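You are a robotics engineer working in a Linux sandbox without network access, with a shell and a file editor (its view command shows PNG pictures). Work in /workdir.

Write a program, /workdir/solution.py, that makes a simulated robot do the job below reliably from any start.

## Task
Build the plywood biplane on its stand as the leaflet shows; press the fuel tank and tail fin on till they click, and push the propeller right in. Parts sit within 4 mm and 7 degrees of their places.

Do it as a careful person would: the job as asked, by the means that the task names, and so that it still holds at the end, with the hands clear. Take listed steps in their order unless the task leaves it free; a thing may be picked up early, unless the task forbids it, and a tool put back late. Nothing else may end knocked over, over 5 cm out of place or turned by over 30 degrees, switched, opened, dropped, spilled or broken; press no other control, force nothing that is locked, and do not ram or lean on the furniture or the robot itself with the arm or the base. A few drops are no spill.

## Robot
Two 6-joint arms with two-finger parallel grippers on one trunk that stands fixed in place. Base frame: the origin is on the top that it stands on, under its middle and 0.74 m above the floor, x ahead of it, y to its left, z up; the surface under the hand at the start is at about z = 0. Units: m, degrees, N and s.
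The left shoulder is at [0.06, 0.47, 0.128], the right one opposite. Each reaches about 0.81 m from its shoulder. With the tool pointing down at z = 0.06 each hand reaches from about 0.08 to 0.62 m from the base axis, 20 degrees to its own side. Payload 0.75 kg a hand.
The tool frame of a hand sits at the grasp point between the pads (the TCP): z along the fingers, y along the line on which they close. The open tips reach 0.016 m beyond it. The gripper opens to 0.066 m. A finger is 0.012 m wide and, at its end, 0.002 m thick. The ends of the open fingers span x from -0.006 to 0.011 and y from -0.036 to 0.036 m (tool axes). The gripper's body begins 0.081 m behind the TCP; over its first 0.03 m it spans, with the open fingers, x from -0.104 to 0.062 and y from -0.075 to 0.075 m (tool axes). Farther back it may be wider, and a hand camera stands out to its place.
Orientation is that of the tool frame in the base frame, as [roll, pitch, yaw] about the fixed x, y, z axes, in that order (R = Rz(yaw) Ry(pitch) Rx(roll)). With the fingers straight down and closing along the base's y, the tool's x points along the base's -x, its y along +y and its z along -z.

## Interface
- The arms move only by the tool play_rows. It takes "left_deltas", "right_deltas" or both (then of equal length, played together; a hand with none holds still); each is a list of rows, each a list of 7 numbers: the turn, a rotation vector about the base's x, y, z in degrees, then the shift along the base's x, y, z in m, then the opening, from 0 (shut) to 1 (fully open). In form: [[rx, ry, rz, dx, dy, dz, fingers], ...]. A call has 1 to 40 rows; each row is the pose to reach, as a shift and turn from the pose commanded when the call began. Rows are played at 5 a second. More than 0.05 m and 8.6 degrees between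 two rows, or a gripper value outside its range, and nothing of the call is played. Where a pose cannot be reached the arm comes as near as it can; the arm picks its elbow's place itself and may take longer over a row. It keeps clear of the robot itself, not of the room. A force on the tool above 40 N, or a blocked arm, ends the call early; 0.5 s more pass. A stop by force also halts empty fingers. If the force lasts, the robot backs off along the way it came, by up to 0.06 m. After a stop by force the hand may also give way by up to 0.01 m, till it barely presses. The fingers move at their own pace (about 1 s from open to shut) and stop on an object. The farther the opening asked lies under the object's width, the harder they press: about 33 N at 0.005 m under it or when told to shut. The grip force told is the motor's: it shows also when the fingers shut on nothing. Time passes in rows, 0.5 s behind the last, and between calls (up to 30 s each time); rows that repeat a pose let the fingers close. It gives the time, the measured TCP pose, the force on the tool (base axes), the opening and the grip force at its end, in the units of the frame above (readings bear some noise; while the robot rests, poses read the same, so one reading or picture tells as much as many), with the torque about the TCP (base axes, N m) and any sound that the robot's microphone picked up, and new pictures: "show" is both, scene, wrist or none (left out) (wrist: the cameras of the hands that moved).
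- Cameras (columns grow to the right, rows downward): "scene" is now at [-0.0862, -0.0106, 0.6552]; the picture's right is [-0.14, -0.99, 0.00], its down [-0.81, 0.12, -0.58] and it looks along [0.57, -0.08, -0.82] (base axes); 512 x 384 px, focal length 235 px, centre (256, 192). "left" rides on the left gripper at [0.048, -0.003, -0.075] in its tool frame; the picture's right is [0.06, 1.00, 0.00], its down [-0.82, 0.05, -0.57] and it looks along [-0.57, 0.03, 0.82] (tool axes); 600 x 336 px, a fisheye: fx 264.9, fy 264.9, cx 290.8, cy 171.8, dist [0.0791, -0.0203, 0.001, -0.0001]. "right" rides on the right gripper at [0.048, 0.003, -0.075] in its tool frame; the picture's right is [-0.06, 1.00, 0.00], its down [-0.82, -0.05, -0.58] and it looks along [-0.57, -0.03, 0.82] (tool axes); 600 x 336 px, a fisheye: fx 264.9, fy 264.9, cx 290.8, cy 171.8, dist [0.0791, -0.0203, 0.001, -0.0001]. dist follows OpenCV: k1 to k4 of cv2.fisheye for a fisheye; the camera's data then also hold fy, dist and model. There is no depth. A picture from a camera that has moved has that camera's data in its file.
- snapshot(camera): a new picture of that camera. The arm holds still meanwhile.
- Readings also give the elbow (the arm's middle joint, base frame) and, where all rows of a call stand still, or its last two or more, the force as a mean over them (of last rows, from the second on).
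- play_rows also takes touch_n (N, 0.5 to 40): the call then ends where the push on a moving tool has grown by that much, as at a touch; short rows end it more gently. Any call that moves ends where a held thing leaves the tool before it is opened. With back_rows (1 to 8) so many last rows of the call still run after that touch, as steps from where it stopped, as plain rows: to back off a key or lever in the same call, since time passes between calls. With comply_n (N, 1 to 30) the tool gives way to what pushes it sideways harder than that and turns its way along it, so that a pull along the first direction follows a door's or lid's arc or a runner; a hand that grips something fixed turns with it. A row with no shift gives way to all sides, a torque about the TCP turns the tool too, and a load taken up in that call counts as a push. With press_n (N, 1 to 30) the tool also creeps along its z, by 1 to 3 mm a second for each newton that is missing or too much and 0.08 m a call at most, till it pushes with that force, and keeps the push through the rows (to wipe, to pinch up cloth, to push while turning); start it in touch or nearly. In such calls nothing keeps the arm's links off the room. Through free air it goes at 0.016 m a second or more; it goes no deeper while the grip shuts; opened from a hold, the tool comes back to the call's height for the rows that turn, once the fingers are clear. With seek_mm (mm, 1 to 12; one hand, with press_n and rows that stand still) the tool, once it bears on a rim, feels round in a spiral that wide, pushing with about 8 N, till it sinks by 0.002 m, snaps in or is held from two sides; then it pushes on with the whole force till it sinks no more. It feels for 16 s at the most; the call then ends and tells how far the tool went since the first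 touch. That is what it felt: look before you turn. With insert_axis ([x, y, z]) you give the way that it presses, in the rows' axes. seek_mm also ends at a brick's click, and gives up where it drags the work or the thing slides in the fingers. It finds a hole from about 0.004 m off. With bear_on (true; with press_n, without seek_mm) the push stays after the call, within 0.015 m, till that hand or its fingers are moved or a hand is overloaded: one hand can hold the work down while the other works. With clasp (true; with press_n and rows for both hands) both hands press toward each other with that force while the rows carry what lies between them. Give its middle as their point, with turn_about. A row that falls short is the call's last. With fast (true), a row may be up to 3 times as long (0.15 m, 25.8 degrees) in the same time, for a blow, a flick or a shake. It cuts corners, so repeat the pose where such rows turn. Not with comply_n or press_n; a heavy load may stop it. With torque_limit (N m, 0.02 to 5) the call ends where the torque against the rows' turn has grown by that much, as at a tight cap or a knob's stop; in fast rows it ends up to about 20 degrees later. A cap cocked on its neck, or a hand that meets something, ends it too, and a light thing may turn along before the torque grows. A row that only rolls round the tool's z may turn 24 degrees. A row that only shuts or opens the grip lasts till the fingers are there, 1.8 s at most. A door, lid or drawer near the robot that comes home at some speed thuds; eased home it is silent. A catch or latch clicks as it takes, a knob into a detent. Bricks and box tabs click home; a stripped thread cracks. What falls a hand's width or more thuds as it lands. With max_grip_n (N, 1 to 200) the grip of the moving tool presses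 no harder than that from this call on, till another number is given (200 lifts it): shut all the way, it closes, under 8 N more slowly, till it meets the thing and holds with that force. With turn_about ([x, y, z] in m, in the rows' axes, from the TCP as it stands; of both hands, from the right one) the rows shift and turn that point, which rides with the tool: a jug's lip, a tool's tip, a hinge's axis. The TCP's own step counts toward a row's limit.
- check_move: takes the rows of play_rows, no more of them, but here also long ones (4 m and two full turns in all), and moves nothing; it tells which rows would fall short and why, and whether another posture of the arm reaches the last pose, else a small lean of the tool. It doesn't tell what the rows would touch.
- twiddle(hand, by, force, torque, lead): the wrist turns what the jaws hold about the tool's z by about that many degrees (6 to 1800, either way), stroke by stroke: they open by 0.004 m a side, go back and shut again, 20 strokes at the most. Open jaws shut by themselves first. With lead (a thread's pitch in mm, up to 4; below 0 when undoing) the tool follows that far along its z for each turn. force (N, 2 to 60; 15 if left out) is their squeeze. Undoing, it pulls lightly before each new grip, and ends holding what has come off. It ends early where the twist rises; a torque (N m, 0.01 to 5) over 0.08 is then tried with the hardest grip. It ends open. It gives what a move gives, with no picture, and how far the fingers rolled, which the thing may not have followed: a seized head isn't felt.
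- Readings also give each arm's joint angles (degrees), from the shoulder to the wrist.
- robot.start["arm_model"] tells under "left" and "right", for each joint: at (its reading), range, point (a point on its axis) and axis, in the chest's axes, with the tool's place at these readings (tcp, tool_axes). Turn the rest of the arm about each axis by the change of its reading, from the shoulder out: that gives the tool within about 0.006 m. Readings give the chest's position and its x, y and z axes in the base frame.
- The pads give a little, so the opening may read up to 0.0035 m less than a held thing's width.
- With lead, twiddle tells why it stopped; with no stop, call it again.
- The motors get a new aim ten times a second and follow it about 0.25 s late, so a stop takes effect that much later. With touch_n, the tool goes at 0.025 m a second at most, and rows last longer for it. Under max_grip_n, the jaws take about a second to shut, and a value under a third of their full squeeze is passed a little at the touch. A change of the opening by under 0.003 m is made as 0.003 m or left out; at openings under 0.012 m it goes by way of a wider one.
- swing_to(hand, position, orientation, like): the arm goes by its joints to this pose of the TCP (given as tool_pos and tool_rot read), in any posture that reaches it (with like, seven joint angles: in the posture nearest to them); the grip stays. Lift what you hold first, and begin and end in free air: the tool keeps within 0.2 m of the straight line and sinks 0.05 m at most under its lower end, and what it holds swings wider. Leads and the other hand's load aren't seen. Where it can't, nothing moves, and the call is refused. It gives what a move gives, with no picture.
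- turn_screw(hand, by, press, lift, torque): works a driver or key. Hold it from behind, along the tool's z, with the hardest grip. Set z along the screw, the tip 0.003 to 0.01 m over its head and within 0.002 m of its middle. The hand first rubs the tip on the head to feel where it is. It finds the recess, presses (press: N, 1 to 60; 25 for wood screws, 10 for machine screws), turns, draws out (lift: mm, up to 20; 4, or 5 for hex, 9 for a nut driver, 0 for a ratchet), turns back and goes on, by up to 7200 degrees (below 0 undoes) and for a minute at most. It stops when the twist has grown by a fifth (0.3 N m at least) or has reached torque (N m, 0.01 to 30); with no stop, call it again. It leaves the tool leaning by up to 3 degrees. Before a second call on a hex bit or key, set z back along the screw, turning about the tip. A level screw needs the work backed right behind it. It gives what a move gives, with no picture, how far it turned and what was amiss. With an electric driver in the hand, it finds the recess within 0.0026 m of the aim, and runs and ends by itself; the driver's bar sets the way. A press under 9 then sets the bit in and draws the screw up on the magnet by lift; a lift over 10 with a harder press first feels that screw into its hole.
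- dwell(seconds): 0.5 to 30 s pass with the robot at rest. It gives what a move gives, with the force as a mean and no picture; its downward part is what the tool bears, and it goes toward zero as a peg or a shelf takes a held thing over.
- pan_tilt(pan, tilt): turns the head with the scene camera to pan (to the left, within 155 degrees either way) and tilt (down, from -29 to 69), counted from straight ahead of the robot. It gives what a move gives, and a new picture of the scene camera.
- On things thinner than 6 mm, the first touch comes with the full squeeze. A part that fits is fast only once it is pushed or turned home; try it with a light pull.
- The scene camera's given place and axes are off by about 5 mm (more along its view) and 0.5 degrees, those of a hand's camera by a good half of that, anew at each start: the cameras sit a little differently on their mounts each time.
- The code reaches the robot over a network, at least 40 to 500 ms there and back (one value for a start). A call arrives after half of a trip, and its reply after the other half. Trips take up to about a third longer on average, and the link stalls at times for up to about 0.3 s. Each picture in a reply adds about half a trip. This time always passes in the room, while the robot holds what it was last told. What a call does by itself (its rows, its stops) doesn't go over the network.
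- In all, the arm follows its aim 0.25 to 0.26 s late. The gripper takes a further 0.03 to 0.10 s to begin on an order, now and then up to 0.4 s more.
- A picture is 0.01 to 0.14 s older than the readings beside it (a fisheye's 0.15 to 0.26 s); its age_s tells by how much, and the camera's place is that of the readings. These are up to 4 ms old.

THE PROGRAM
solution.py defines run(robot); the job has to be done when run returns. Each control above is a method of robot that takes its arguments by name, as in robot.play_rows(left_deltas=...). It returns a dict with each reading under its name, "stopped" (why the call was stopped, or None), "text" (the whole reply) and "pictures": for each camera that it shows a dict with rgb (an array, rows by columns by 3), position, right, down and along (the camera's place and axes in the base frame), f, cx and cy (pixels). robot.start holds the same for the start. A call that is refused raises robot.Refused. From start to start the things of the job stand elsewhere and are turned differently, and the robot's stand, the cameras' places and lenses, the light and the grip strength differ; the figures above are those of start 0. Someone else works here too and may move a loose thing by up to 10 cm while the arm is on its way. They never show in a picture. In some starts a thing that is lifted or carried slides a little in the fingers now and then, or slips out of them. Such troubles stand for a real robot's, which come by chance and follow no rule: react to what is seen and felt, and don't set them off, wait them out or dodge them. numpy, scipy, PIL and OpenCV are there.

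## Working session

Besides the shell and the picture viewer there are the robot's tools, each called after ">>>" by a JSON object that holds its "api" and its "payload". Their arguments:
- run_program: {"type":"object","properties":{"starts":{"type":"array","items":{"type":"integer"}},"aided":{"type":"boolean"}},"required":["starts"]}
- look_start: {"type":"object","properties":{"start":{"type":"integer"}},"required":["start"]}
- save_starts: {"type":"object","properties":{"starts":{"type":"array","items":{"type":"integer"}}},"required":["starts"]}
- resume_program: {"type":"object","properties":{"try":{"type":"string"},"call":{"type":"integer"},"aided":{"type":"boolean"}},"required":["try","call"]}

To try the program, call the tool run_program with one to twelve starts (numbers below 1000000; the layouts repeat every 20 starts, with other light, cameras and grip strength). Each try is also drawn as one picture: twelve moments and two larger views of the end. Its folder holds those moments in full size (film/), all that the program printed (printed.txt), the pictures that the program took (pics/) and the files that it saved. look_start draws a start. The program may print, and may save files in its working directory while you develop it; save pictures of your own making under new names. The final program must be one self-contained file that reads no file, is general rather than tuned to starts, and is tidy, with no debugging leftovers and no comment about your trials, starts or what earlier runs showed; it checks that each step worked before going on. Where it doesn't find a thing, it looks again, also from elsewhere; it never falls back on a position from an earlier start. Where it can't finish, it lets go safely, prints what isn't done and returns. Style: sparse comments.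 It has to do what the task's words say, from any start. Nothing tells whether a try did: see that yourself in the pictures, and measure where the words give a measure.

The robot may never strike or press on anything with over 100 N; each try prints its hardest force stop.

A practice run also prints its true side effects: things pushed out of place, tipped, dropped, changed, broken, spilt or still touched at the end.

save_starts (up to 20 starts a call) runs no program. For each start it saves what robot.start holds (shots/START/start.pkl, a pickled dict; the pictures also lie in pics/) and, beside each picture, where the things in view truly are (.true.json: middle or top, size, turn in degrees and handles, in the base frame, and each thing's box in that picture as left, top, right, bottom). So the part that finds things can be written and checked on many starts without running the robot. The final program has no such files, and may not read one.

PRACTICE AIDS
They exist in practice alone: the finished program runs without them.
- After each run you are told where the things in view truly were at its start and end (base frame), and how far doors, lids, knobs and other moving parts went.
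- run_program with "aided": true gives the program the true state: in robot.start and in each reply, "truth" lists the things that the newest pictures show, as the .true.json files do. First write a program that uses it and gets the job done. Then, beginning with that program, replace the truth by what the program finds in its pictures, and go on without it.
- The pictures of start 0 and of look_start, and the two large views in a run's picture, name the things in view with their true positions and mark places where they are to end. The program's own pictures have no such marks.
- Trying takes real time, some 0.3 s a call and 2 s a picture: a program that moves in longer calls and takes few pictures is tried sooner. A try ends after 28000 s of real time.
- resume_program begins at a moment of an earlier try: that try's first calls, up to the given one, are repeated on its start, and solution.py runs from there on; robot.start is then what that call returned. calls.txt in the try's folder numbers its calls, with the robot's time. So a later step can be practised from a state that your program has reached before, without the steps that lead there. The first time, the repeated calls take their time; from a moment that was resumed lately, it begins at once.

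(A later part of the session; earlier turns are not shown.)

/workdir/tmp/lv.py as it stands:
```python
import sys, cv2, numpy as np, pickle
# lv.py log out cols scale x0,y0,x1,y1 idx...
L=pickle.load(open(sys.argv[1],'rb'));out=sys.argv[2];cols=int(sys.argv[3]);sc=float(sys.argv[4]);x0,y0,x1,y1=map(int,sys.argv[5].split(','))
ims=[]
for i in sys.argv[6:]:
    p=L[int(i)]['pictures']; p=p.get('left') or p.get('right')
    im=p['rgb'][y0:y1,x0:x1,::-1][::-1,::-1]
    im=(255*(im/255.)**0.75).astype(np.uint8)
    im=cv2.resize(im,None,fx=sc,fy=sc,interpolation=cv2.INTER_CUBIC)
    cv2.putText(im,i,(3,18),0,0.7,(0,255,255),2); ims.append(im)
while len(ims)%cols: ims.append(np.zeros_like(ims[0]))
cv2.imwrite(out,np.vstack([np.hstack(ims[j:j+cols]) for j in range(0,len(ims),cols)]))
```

View /workdir/tmp/a.png

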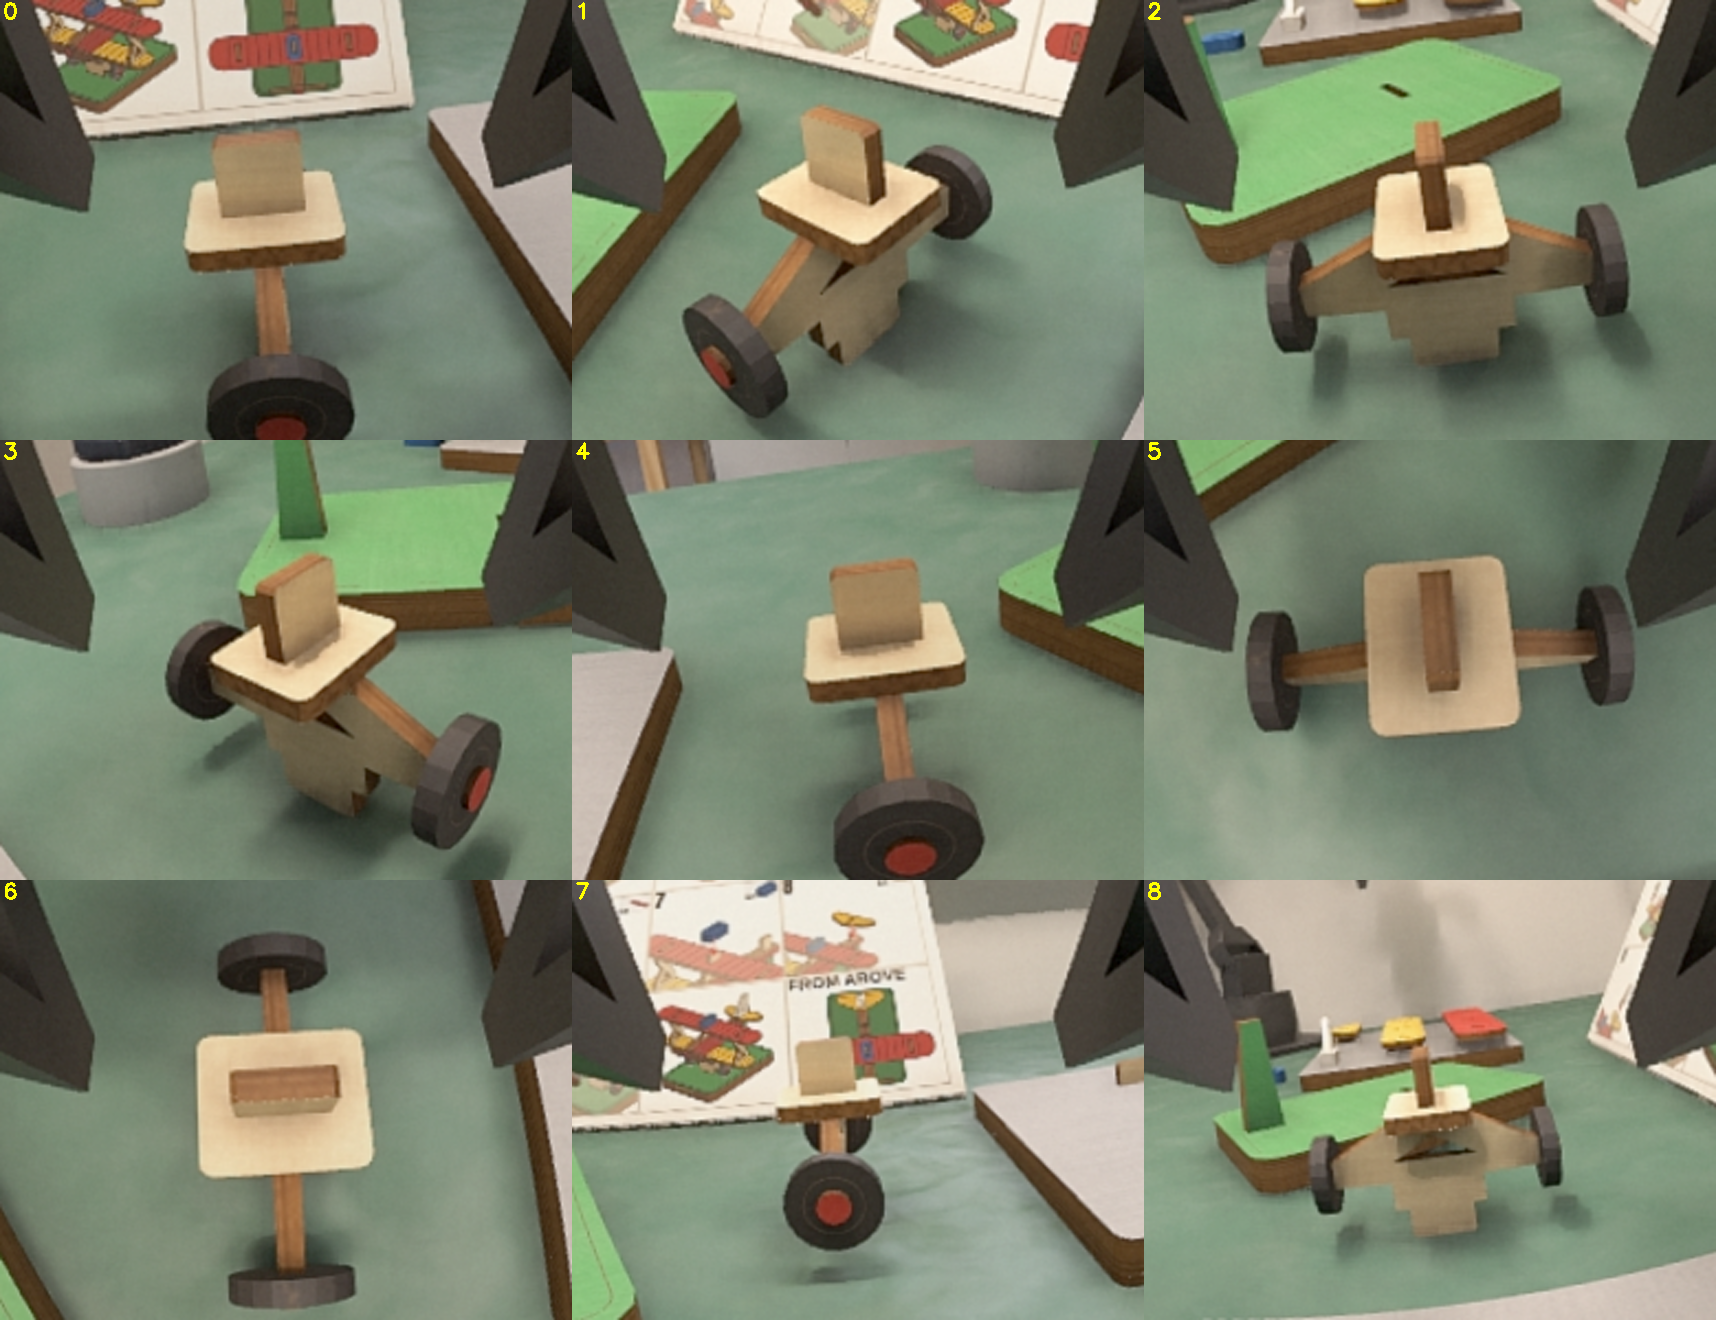

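View /workdir/tmp/b.png

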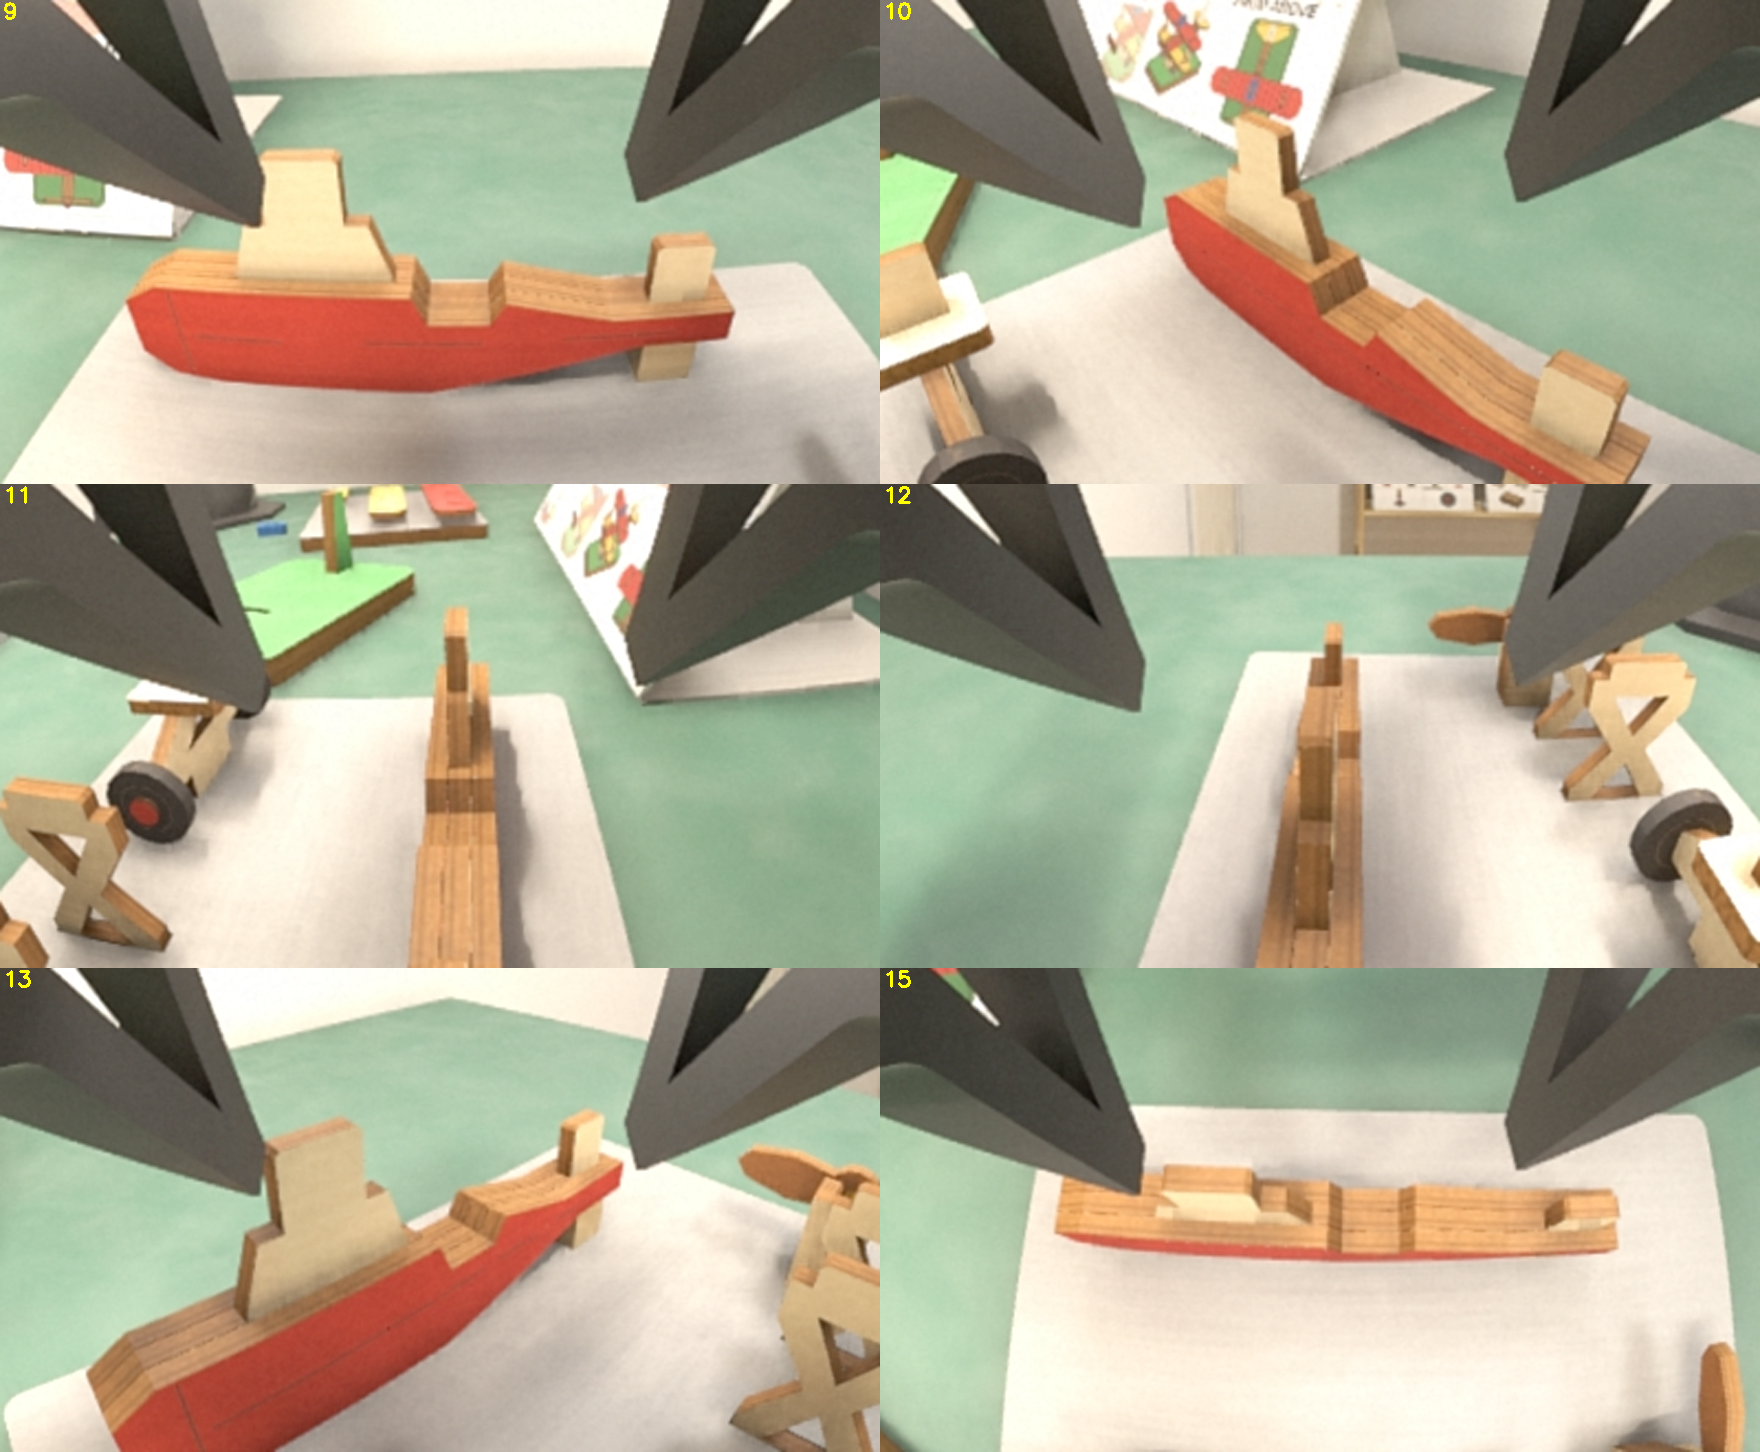

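```bash
cd /workdir; python3 tmp/lv.py runs/005_start7/log.pkl tmp/a.png 3 2.2 160,0,420,200 16 17 18 19 21 22 23 25 26
python3 tmp/lv.py runs/005_start0/log.pkl tmp/b1.png 4 3 215,15,365,165 27 28 30 31 32 33 34 35
python3 tmp/lv.py runs/005_start7/log.pkl tmp/b2.png 4 3 215,15,365,165 27 28 29 30 31 32 33 34 
python3 -c "
import cv2,numpy as np
cv2.imwrite('tmp/b.png',np.vstack([cv2.imread('tmp/b1.png'),cv2.imread('tmp/b2.png')]))"
```

```text
(no output)
```

View /workdir/tmp/a.png

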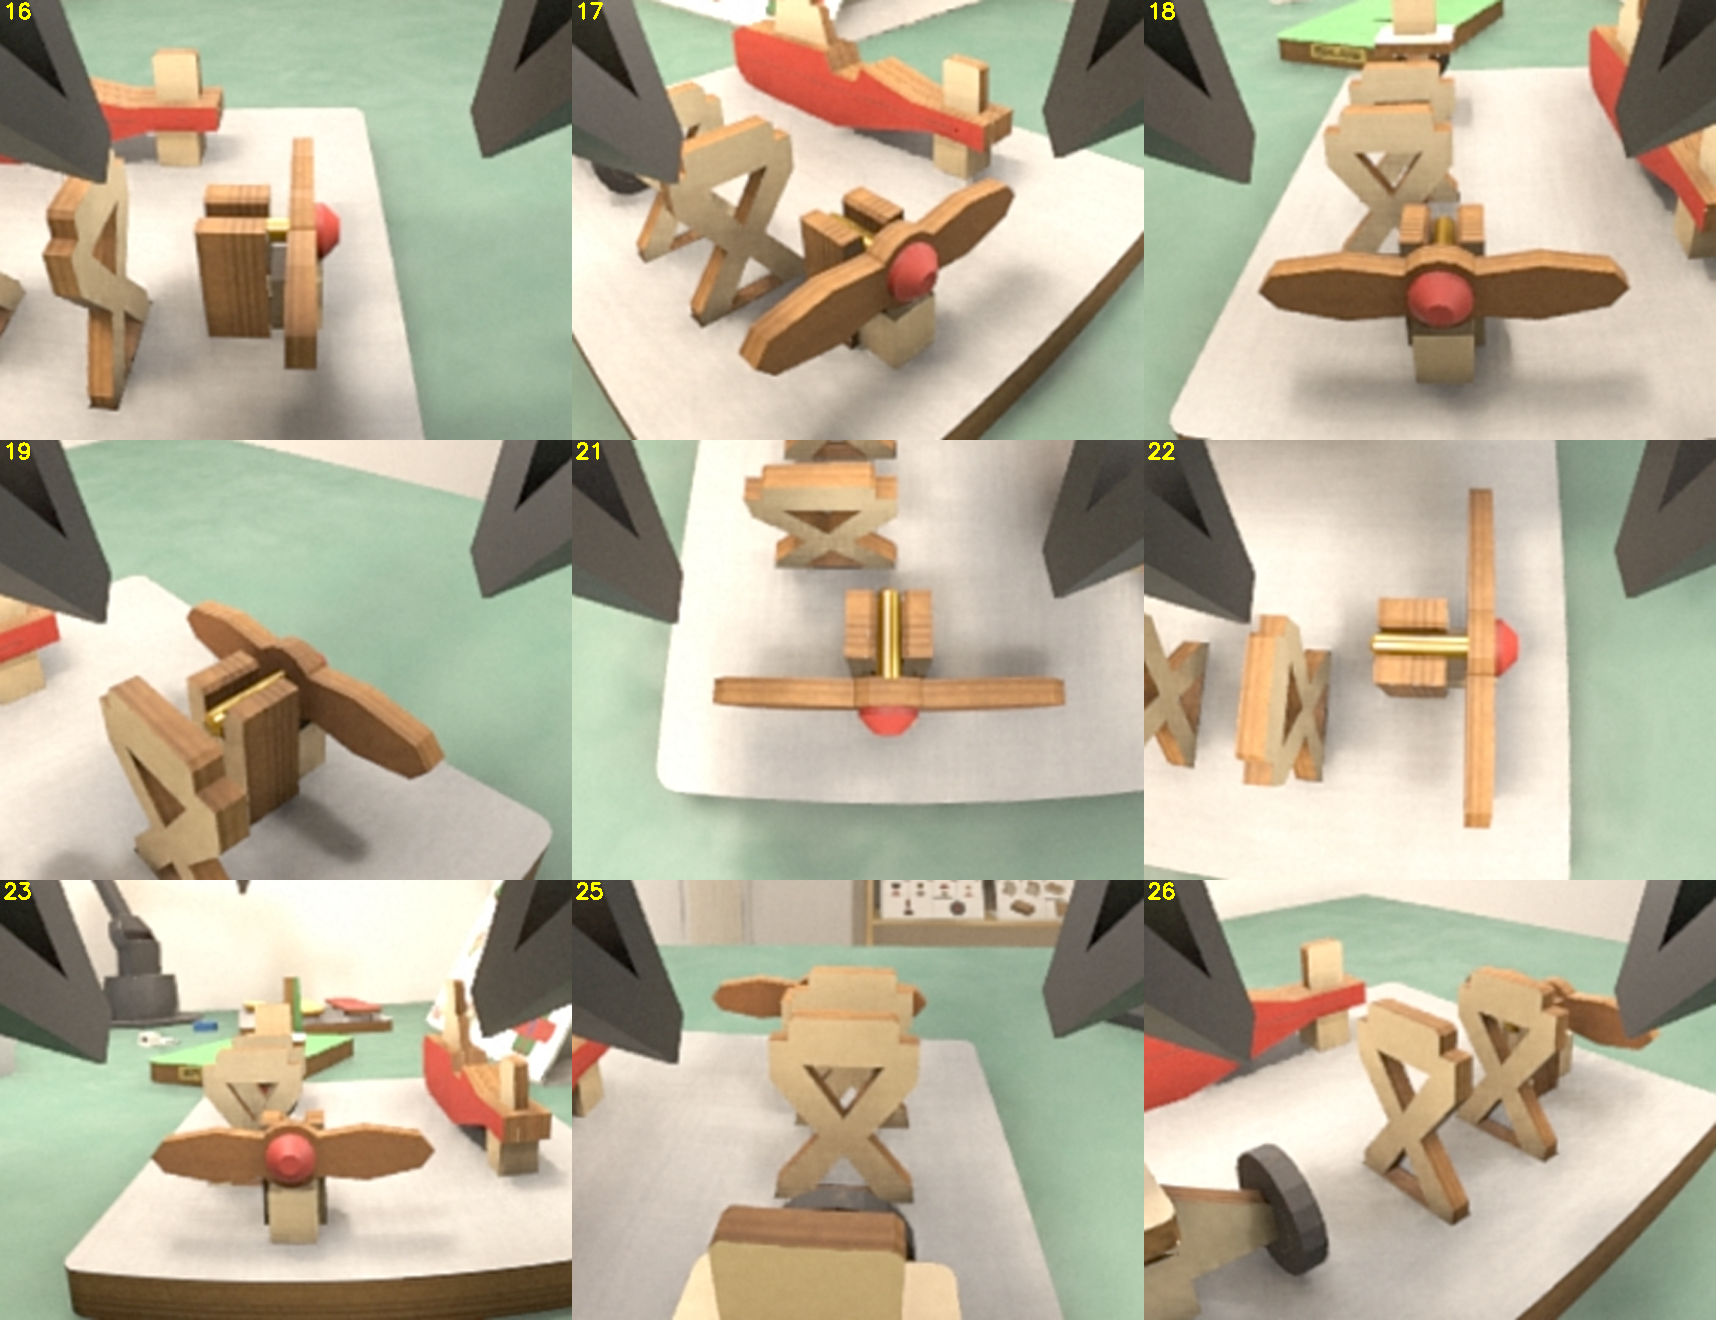

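View /workdir/tmp/b.png

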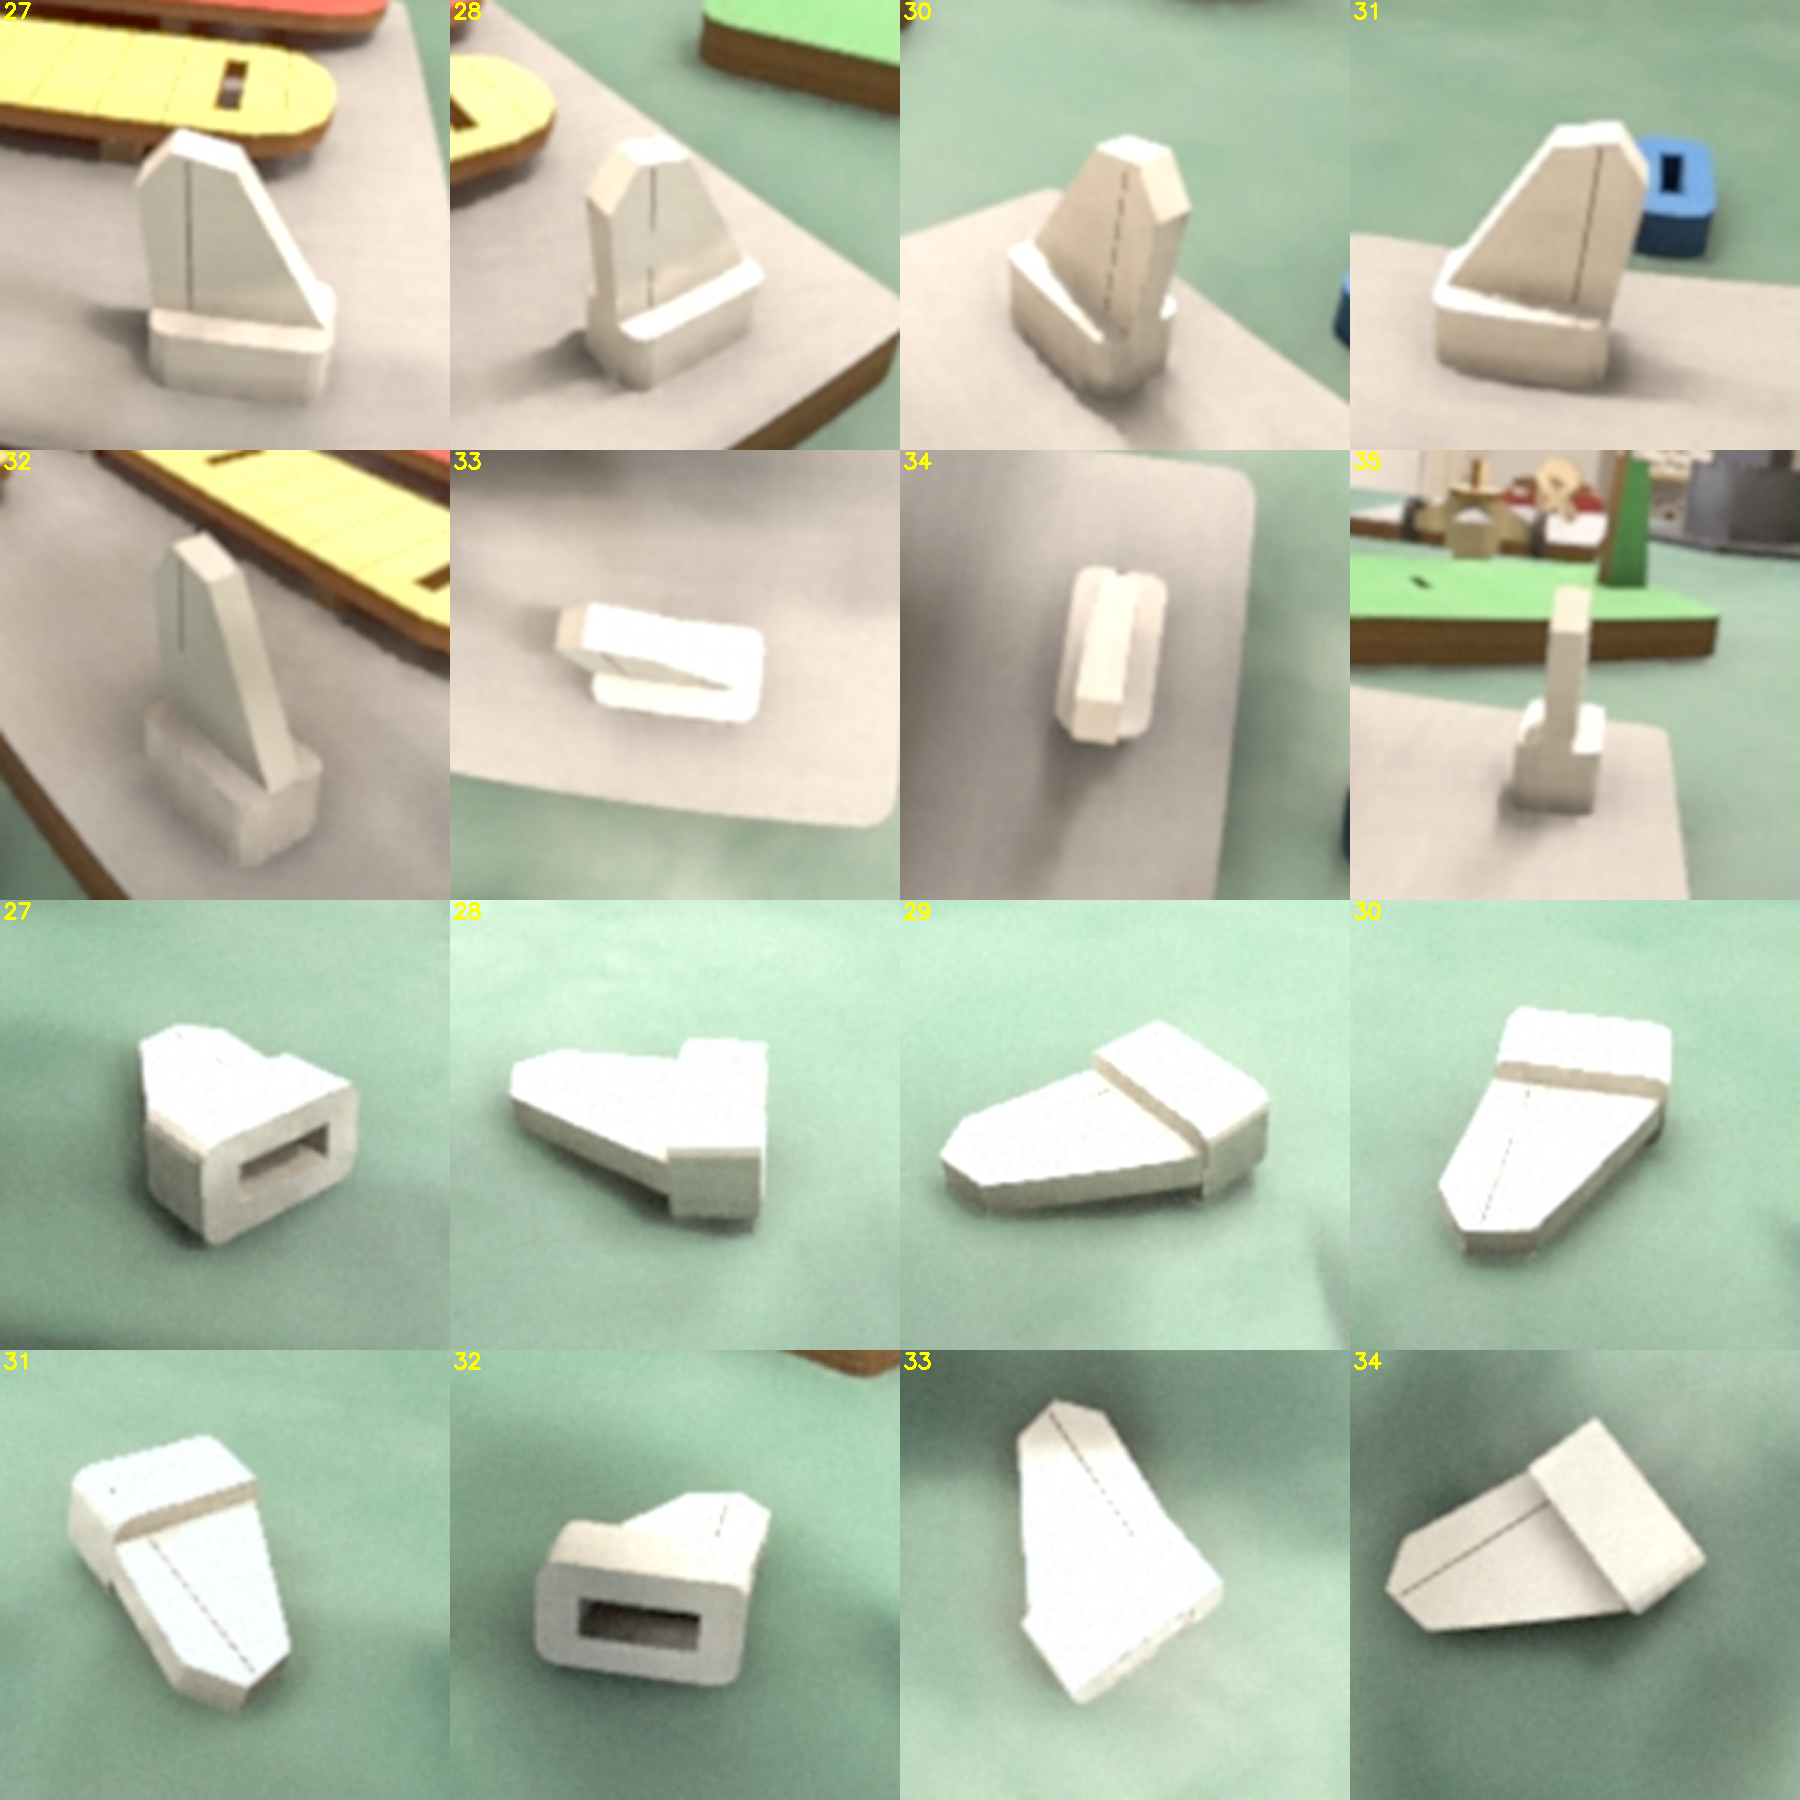

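```bash
cd /workdir; python3 tmp/lv.py runs/005_start7/log.pkl tmp/b1.png 2 1.6 10,0,590,230 45 46 48 47 42 44 54 56
python3 tmp/lv.py runs/005_start7/log.pkl tmp/b2.png 4 4 233,40,349,140 37 38 39 40
python3 -c "
import cv2,numpy as np
cv2.imwrite('tmp/b.png',np.vstack([cv2.imread('tmp/b1.png'),cv2.imread('tmp/b2.png')]))"
```

```text
(no output)
```

View /workdir/tmp/b.png

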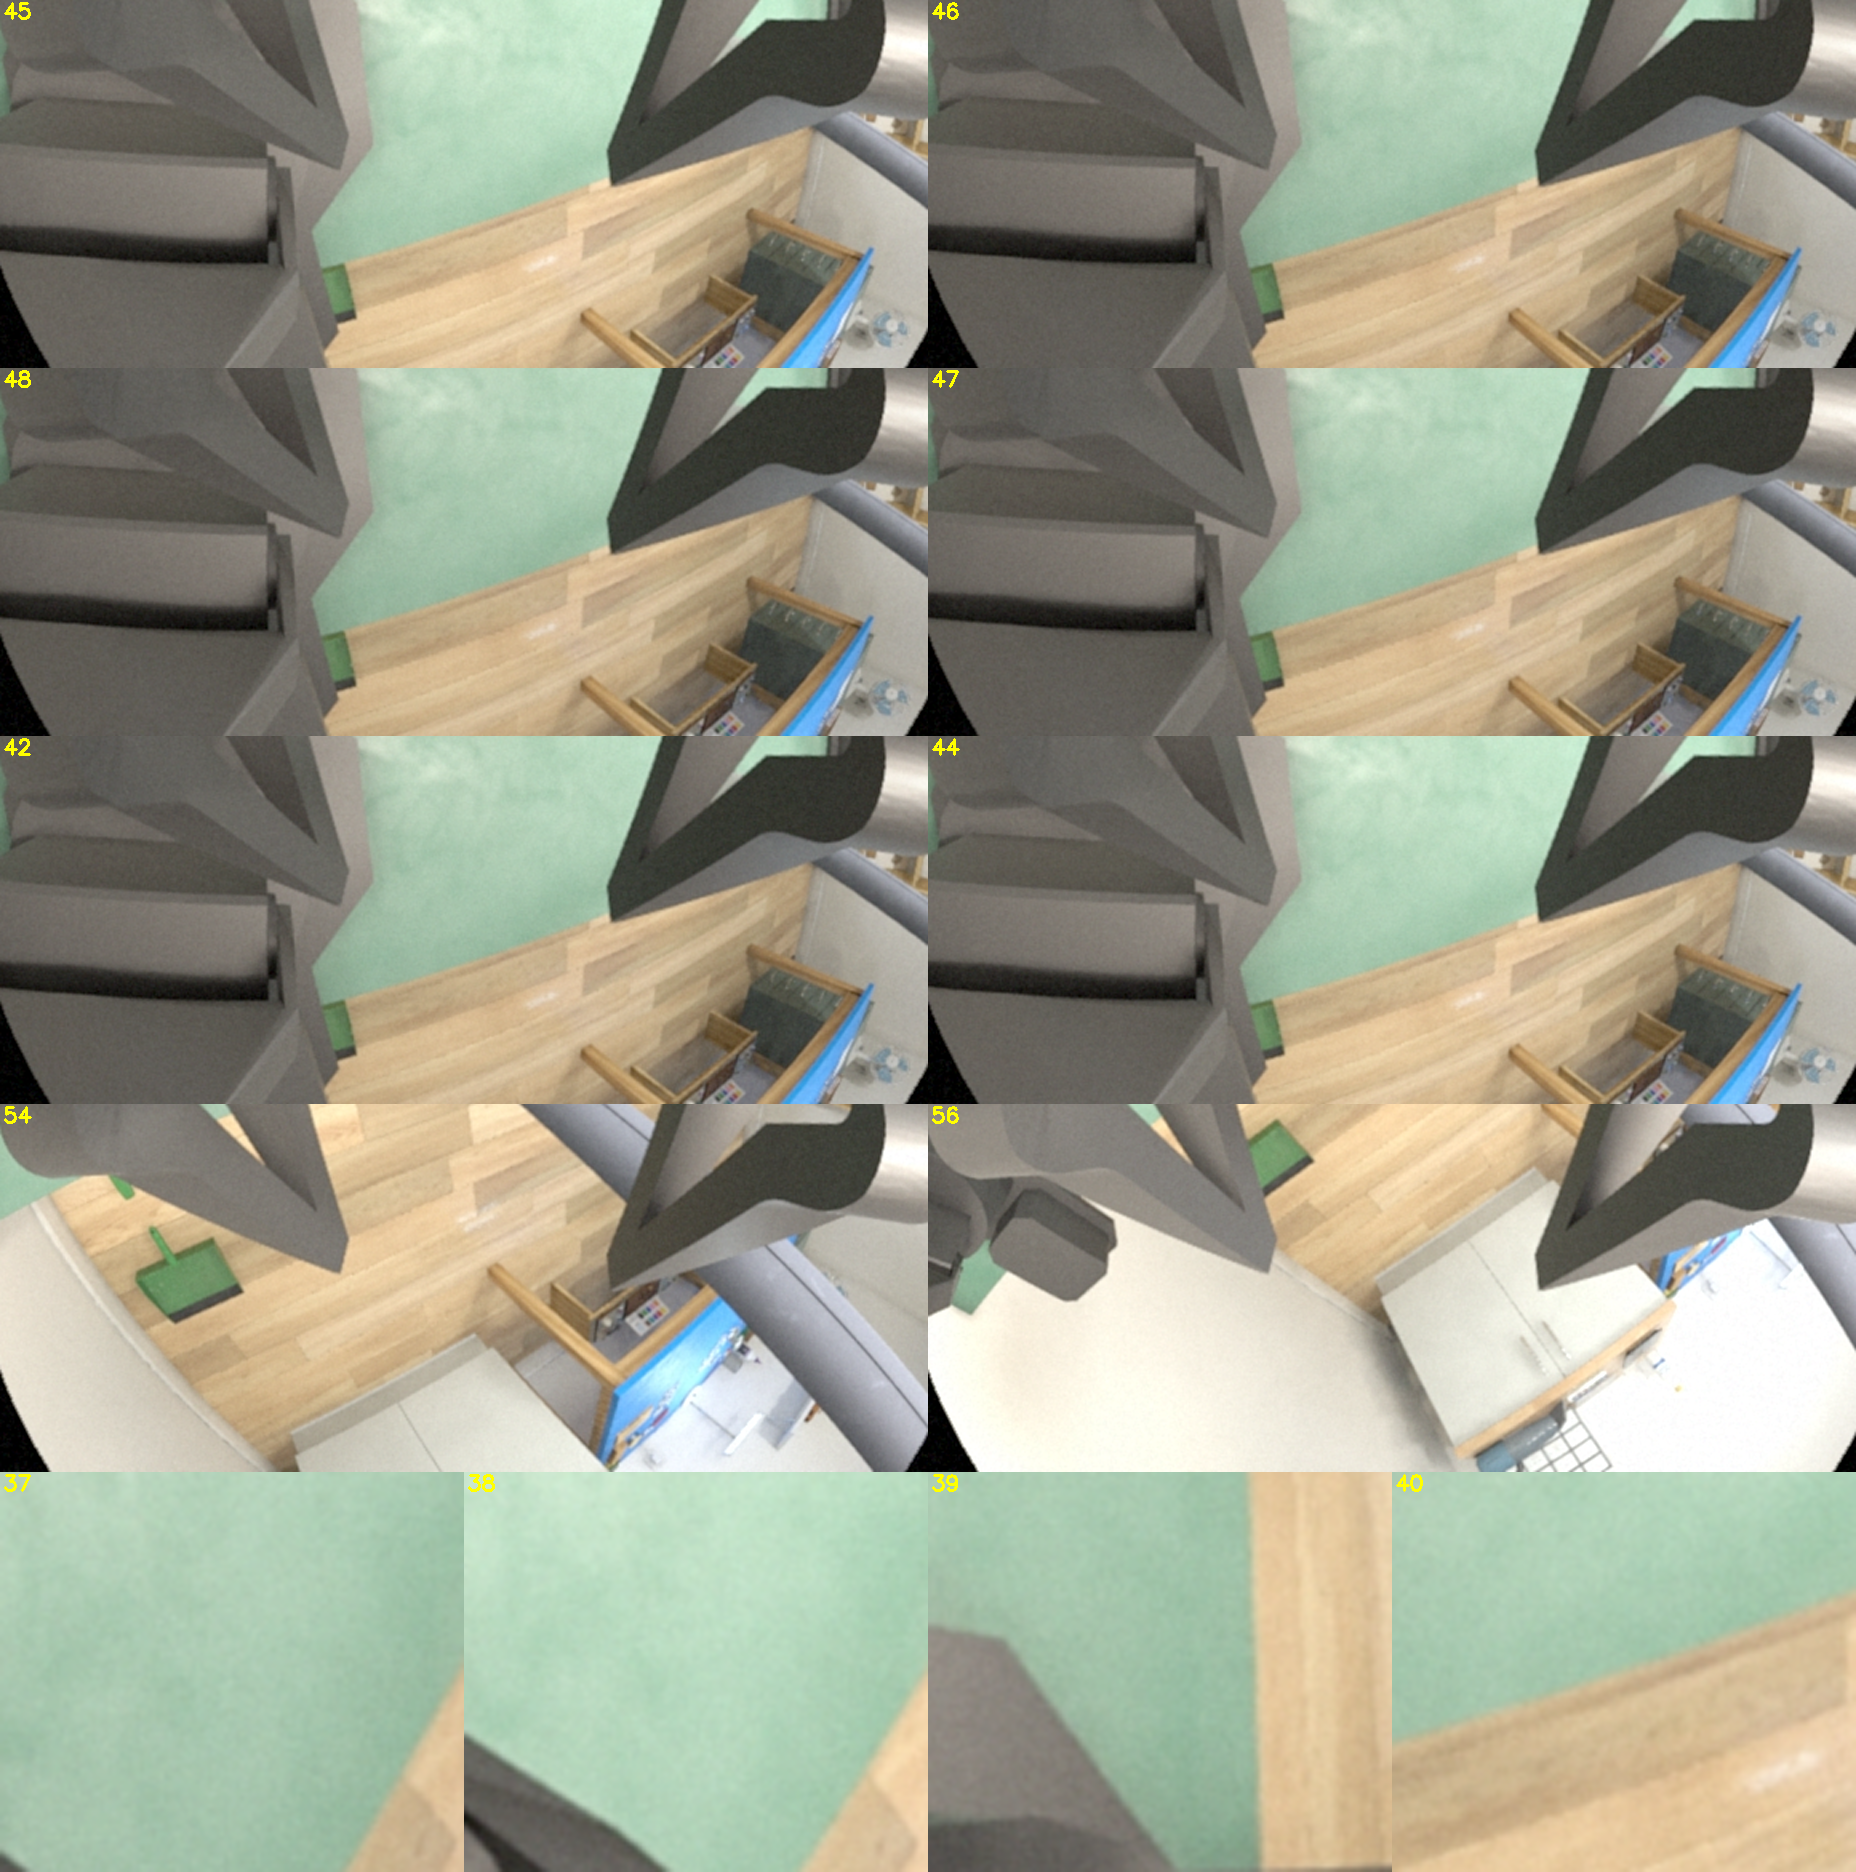

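```bash
cd /workdir; python3 - <<'E'
import pickle
L=pickle.load(open('/workdir/runs/005_start7/log.pkl','rb'))
for i in (34,35,36,37): print(i,[l for l in L[i]['text'].split('\n') if not l.startswith(('right','chest','head','left_c','left_tor','left_f','left_w'))],[k for k in L[i] if not k.startswith(('left_','right_'))])
E
python3 tmp/lv.py runs/005_start0/log.pkl tmp/b1.png 2 1.6 10,0,590,200 45 46 48 47 42 44 54 56
python3 tmp/lv.py runs/005_start0/log.pkl tmp/b2.png 2 2 68,0,532,200 41 31
python3 -c "
import cv2,numpy as np
cv2.imwrite('tmp/b.png',np.vstack([cv2.imread('tmp/b1.png'),cv2.imread('tmp/b2.png')]))"
```

```text
34 ['t: 138.9', 'left_tool_pos: [0.1563, 0.1769, 0.048]', 'left_tool_rot: [-179.0, -9.4, 90.5]', 'left_joint angles: [72.9, 7.1, 0.0, 118.3, -1.9, 64.1, -15.5]', 'left_elbow: [0.088, 0.3778, 0.4181]', "left joints allow a turn about the tool's z of: [160.0, -190.0]"] ['stopped', 'text', 't', "left joints allow a turn about the tool's z of", 'chest position', 'chest axes', 'head pan, tilt', 'truth', 'pictures']
35 ['t: 142.8', 'left_tool_pos: [0.1549, 0.2433, 0.0478]', 'left_tool_rot: [-178.9, 55.8, 89.6]', 'left_joint angles: [31.7, -12.3, 0.0, 168.1, 101.6, 46.9, -150.3]', 'left_elbow: [0.0552, 0.473, 0.4341]', "left joints allow a turn about the tool's z of: [20.0, -160.0]"] ['stopped', 'text', 't', "left joints allow a turn about the tool's z of", 'chest position', 'chest axes', 'head pan, tilt', 'truth', 'pictures']
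36 ['t: 145.5', 'left_tool_pos: [0.0158, 0.334, 0.0866]', 'left_tool_rot: [-143.1, 5.8, 101.4]', 'left_joint angles: [53.9, -37.8, 0.0, 159.2, 36.9, 74.8, -41.9]', 'left_elbow: [-0.021, 0.58, 0.4022]', "left hand out of reach, approached as far as the arm can: row 9 (row 9: the arm would meet the robot's body; short by 0.012 m and 5.0 degrees)", "left joints allow a turn about the tool's z of: [60.0, 0.0]"] ['stopped', 'text', 't', 'left hand out of reach, approached as far as the arm can', "left joints allow a turn about the tool's z of", 'chest position', 'chest axes', 'head pan, tilt', 'truth', 'pictures']
37 ['t: 147.2', 'left_tool_pos: [0.0678, 0.3814, 0.1276]', 'left_tool_rot: [-139.8, -1.8, 124.5]', 'left_joint angles: [9.5, -43.1, 0.0, 154.2, 25.9, 100.1, -48.1]', 'left_elbow: [-0.0989, 0.4971, 0.3879]', "left hand out of reach, approached as far as the arm can: row 4 (row 4: the arm would meet the robot's body; short by 0.003 m and 1.0 degrees)", "left joints allow a turn about the tool's z of: [20.0, 0.0]"] ['stopped', 'text', 't', 'left hand out of reach, approached as far as the arm can', "left joints allow a turn about the tool's z of", 'chest position', 'chest axes', 'head pan, tilt', 'truth', 'pictures']
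```

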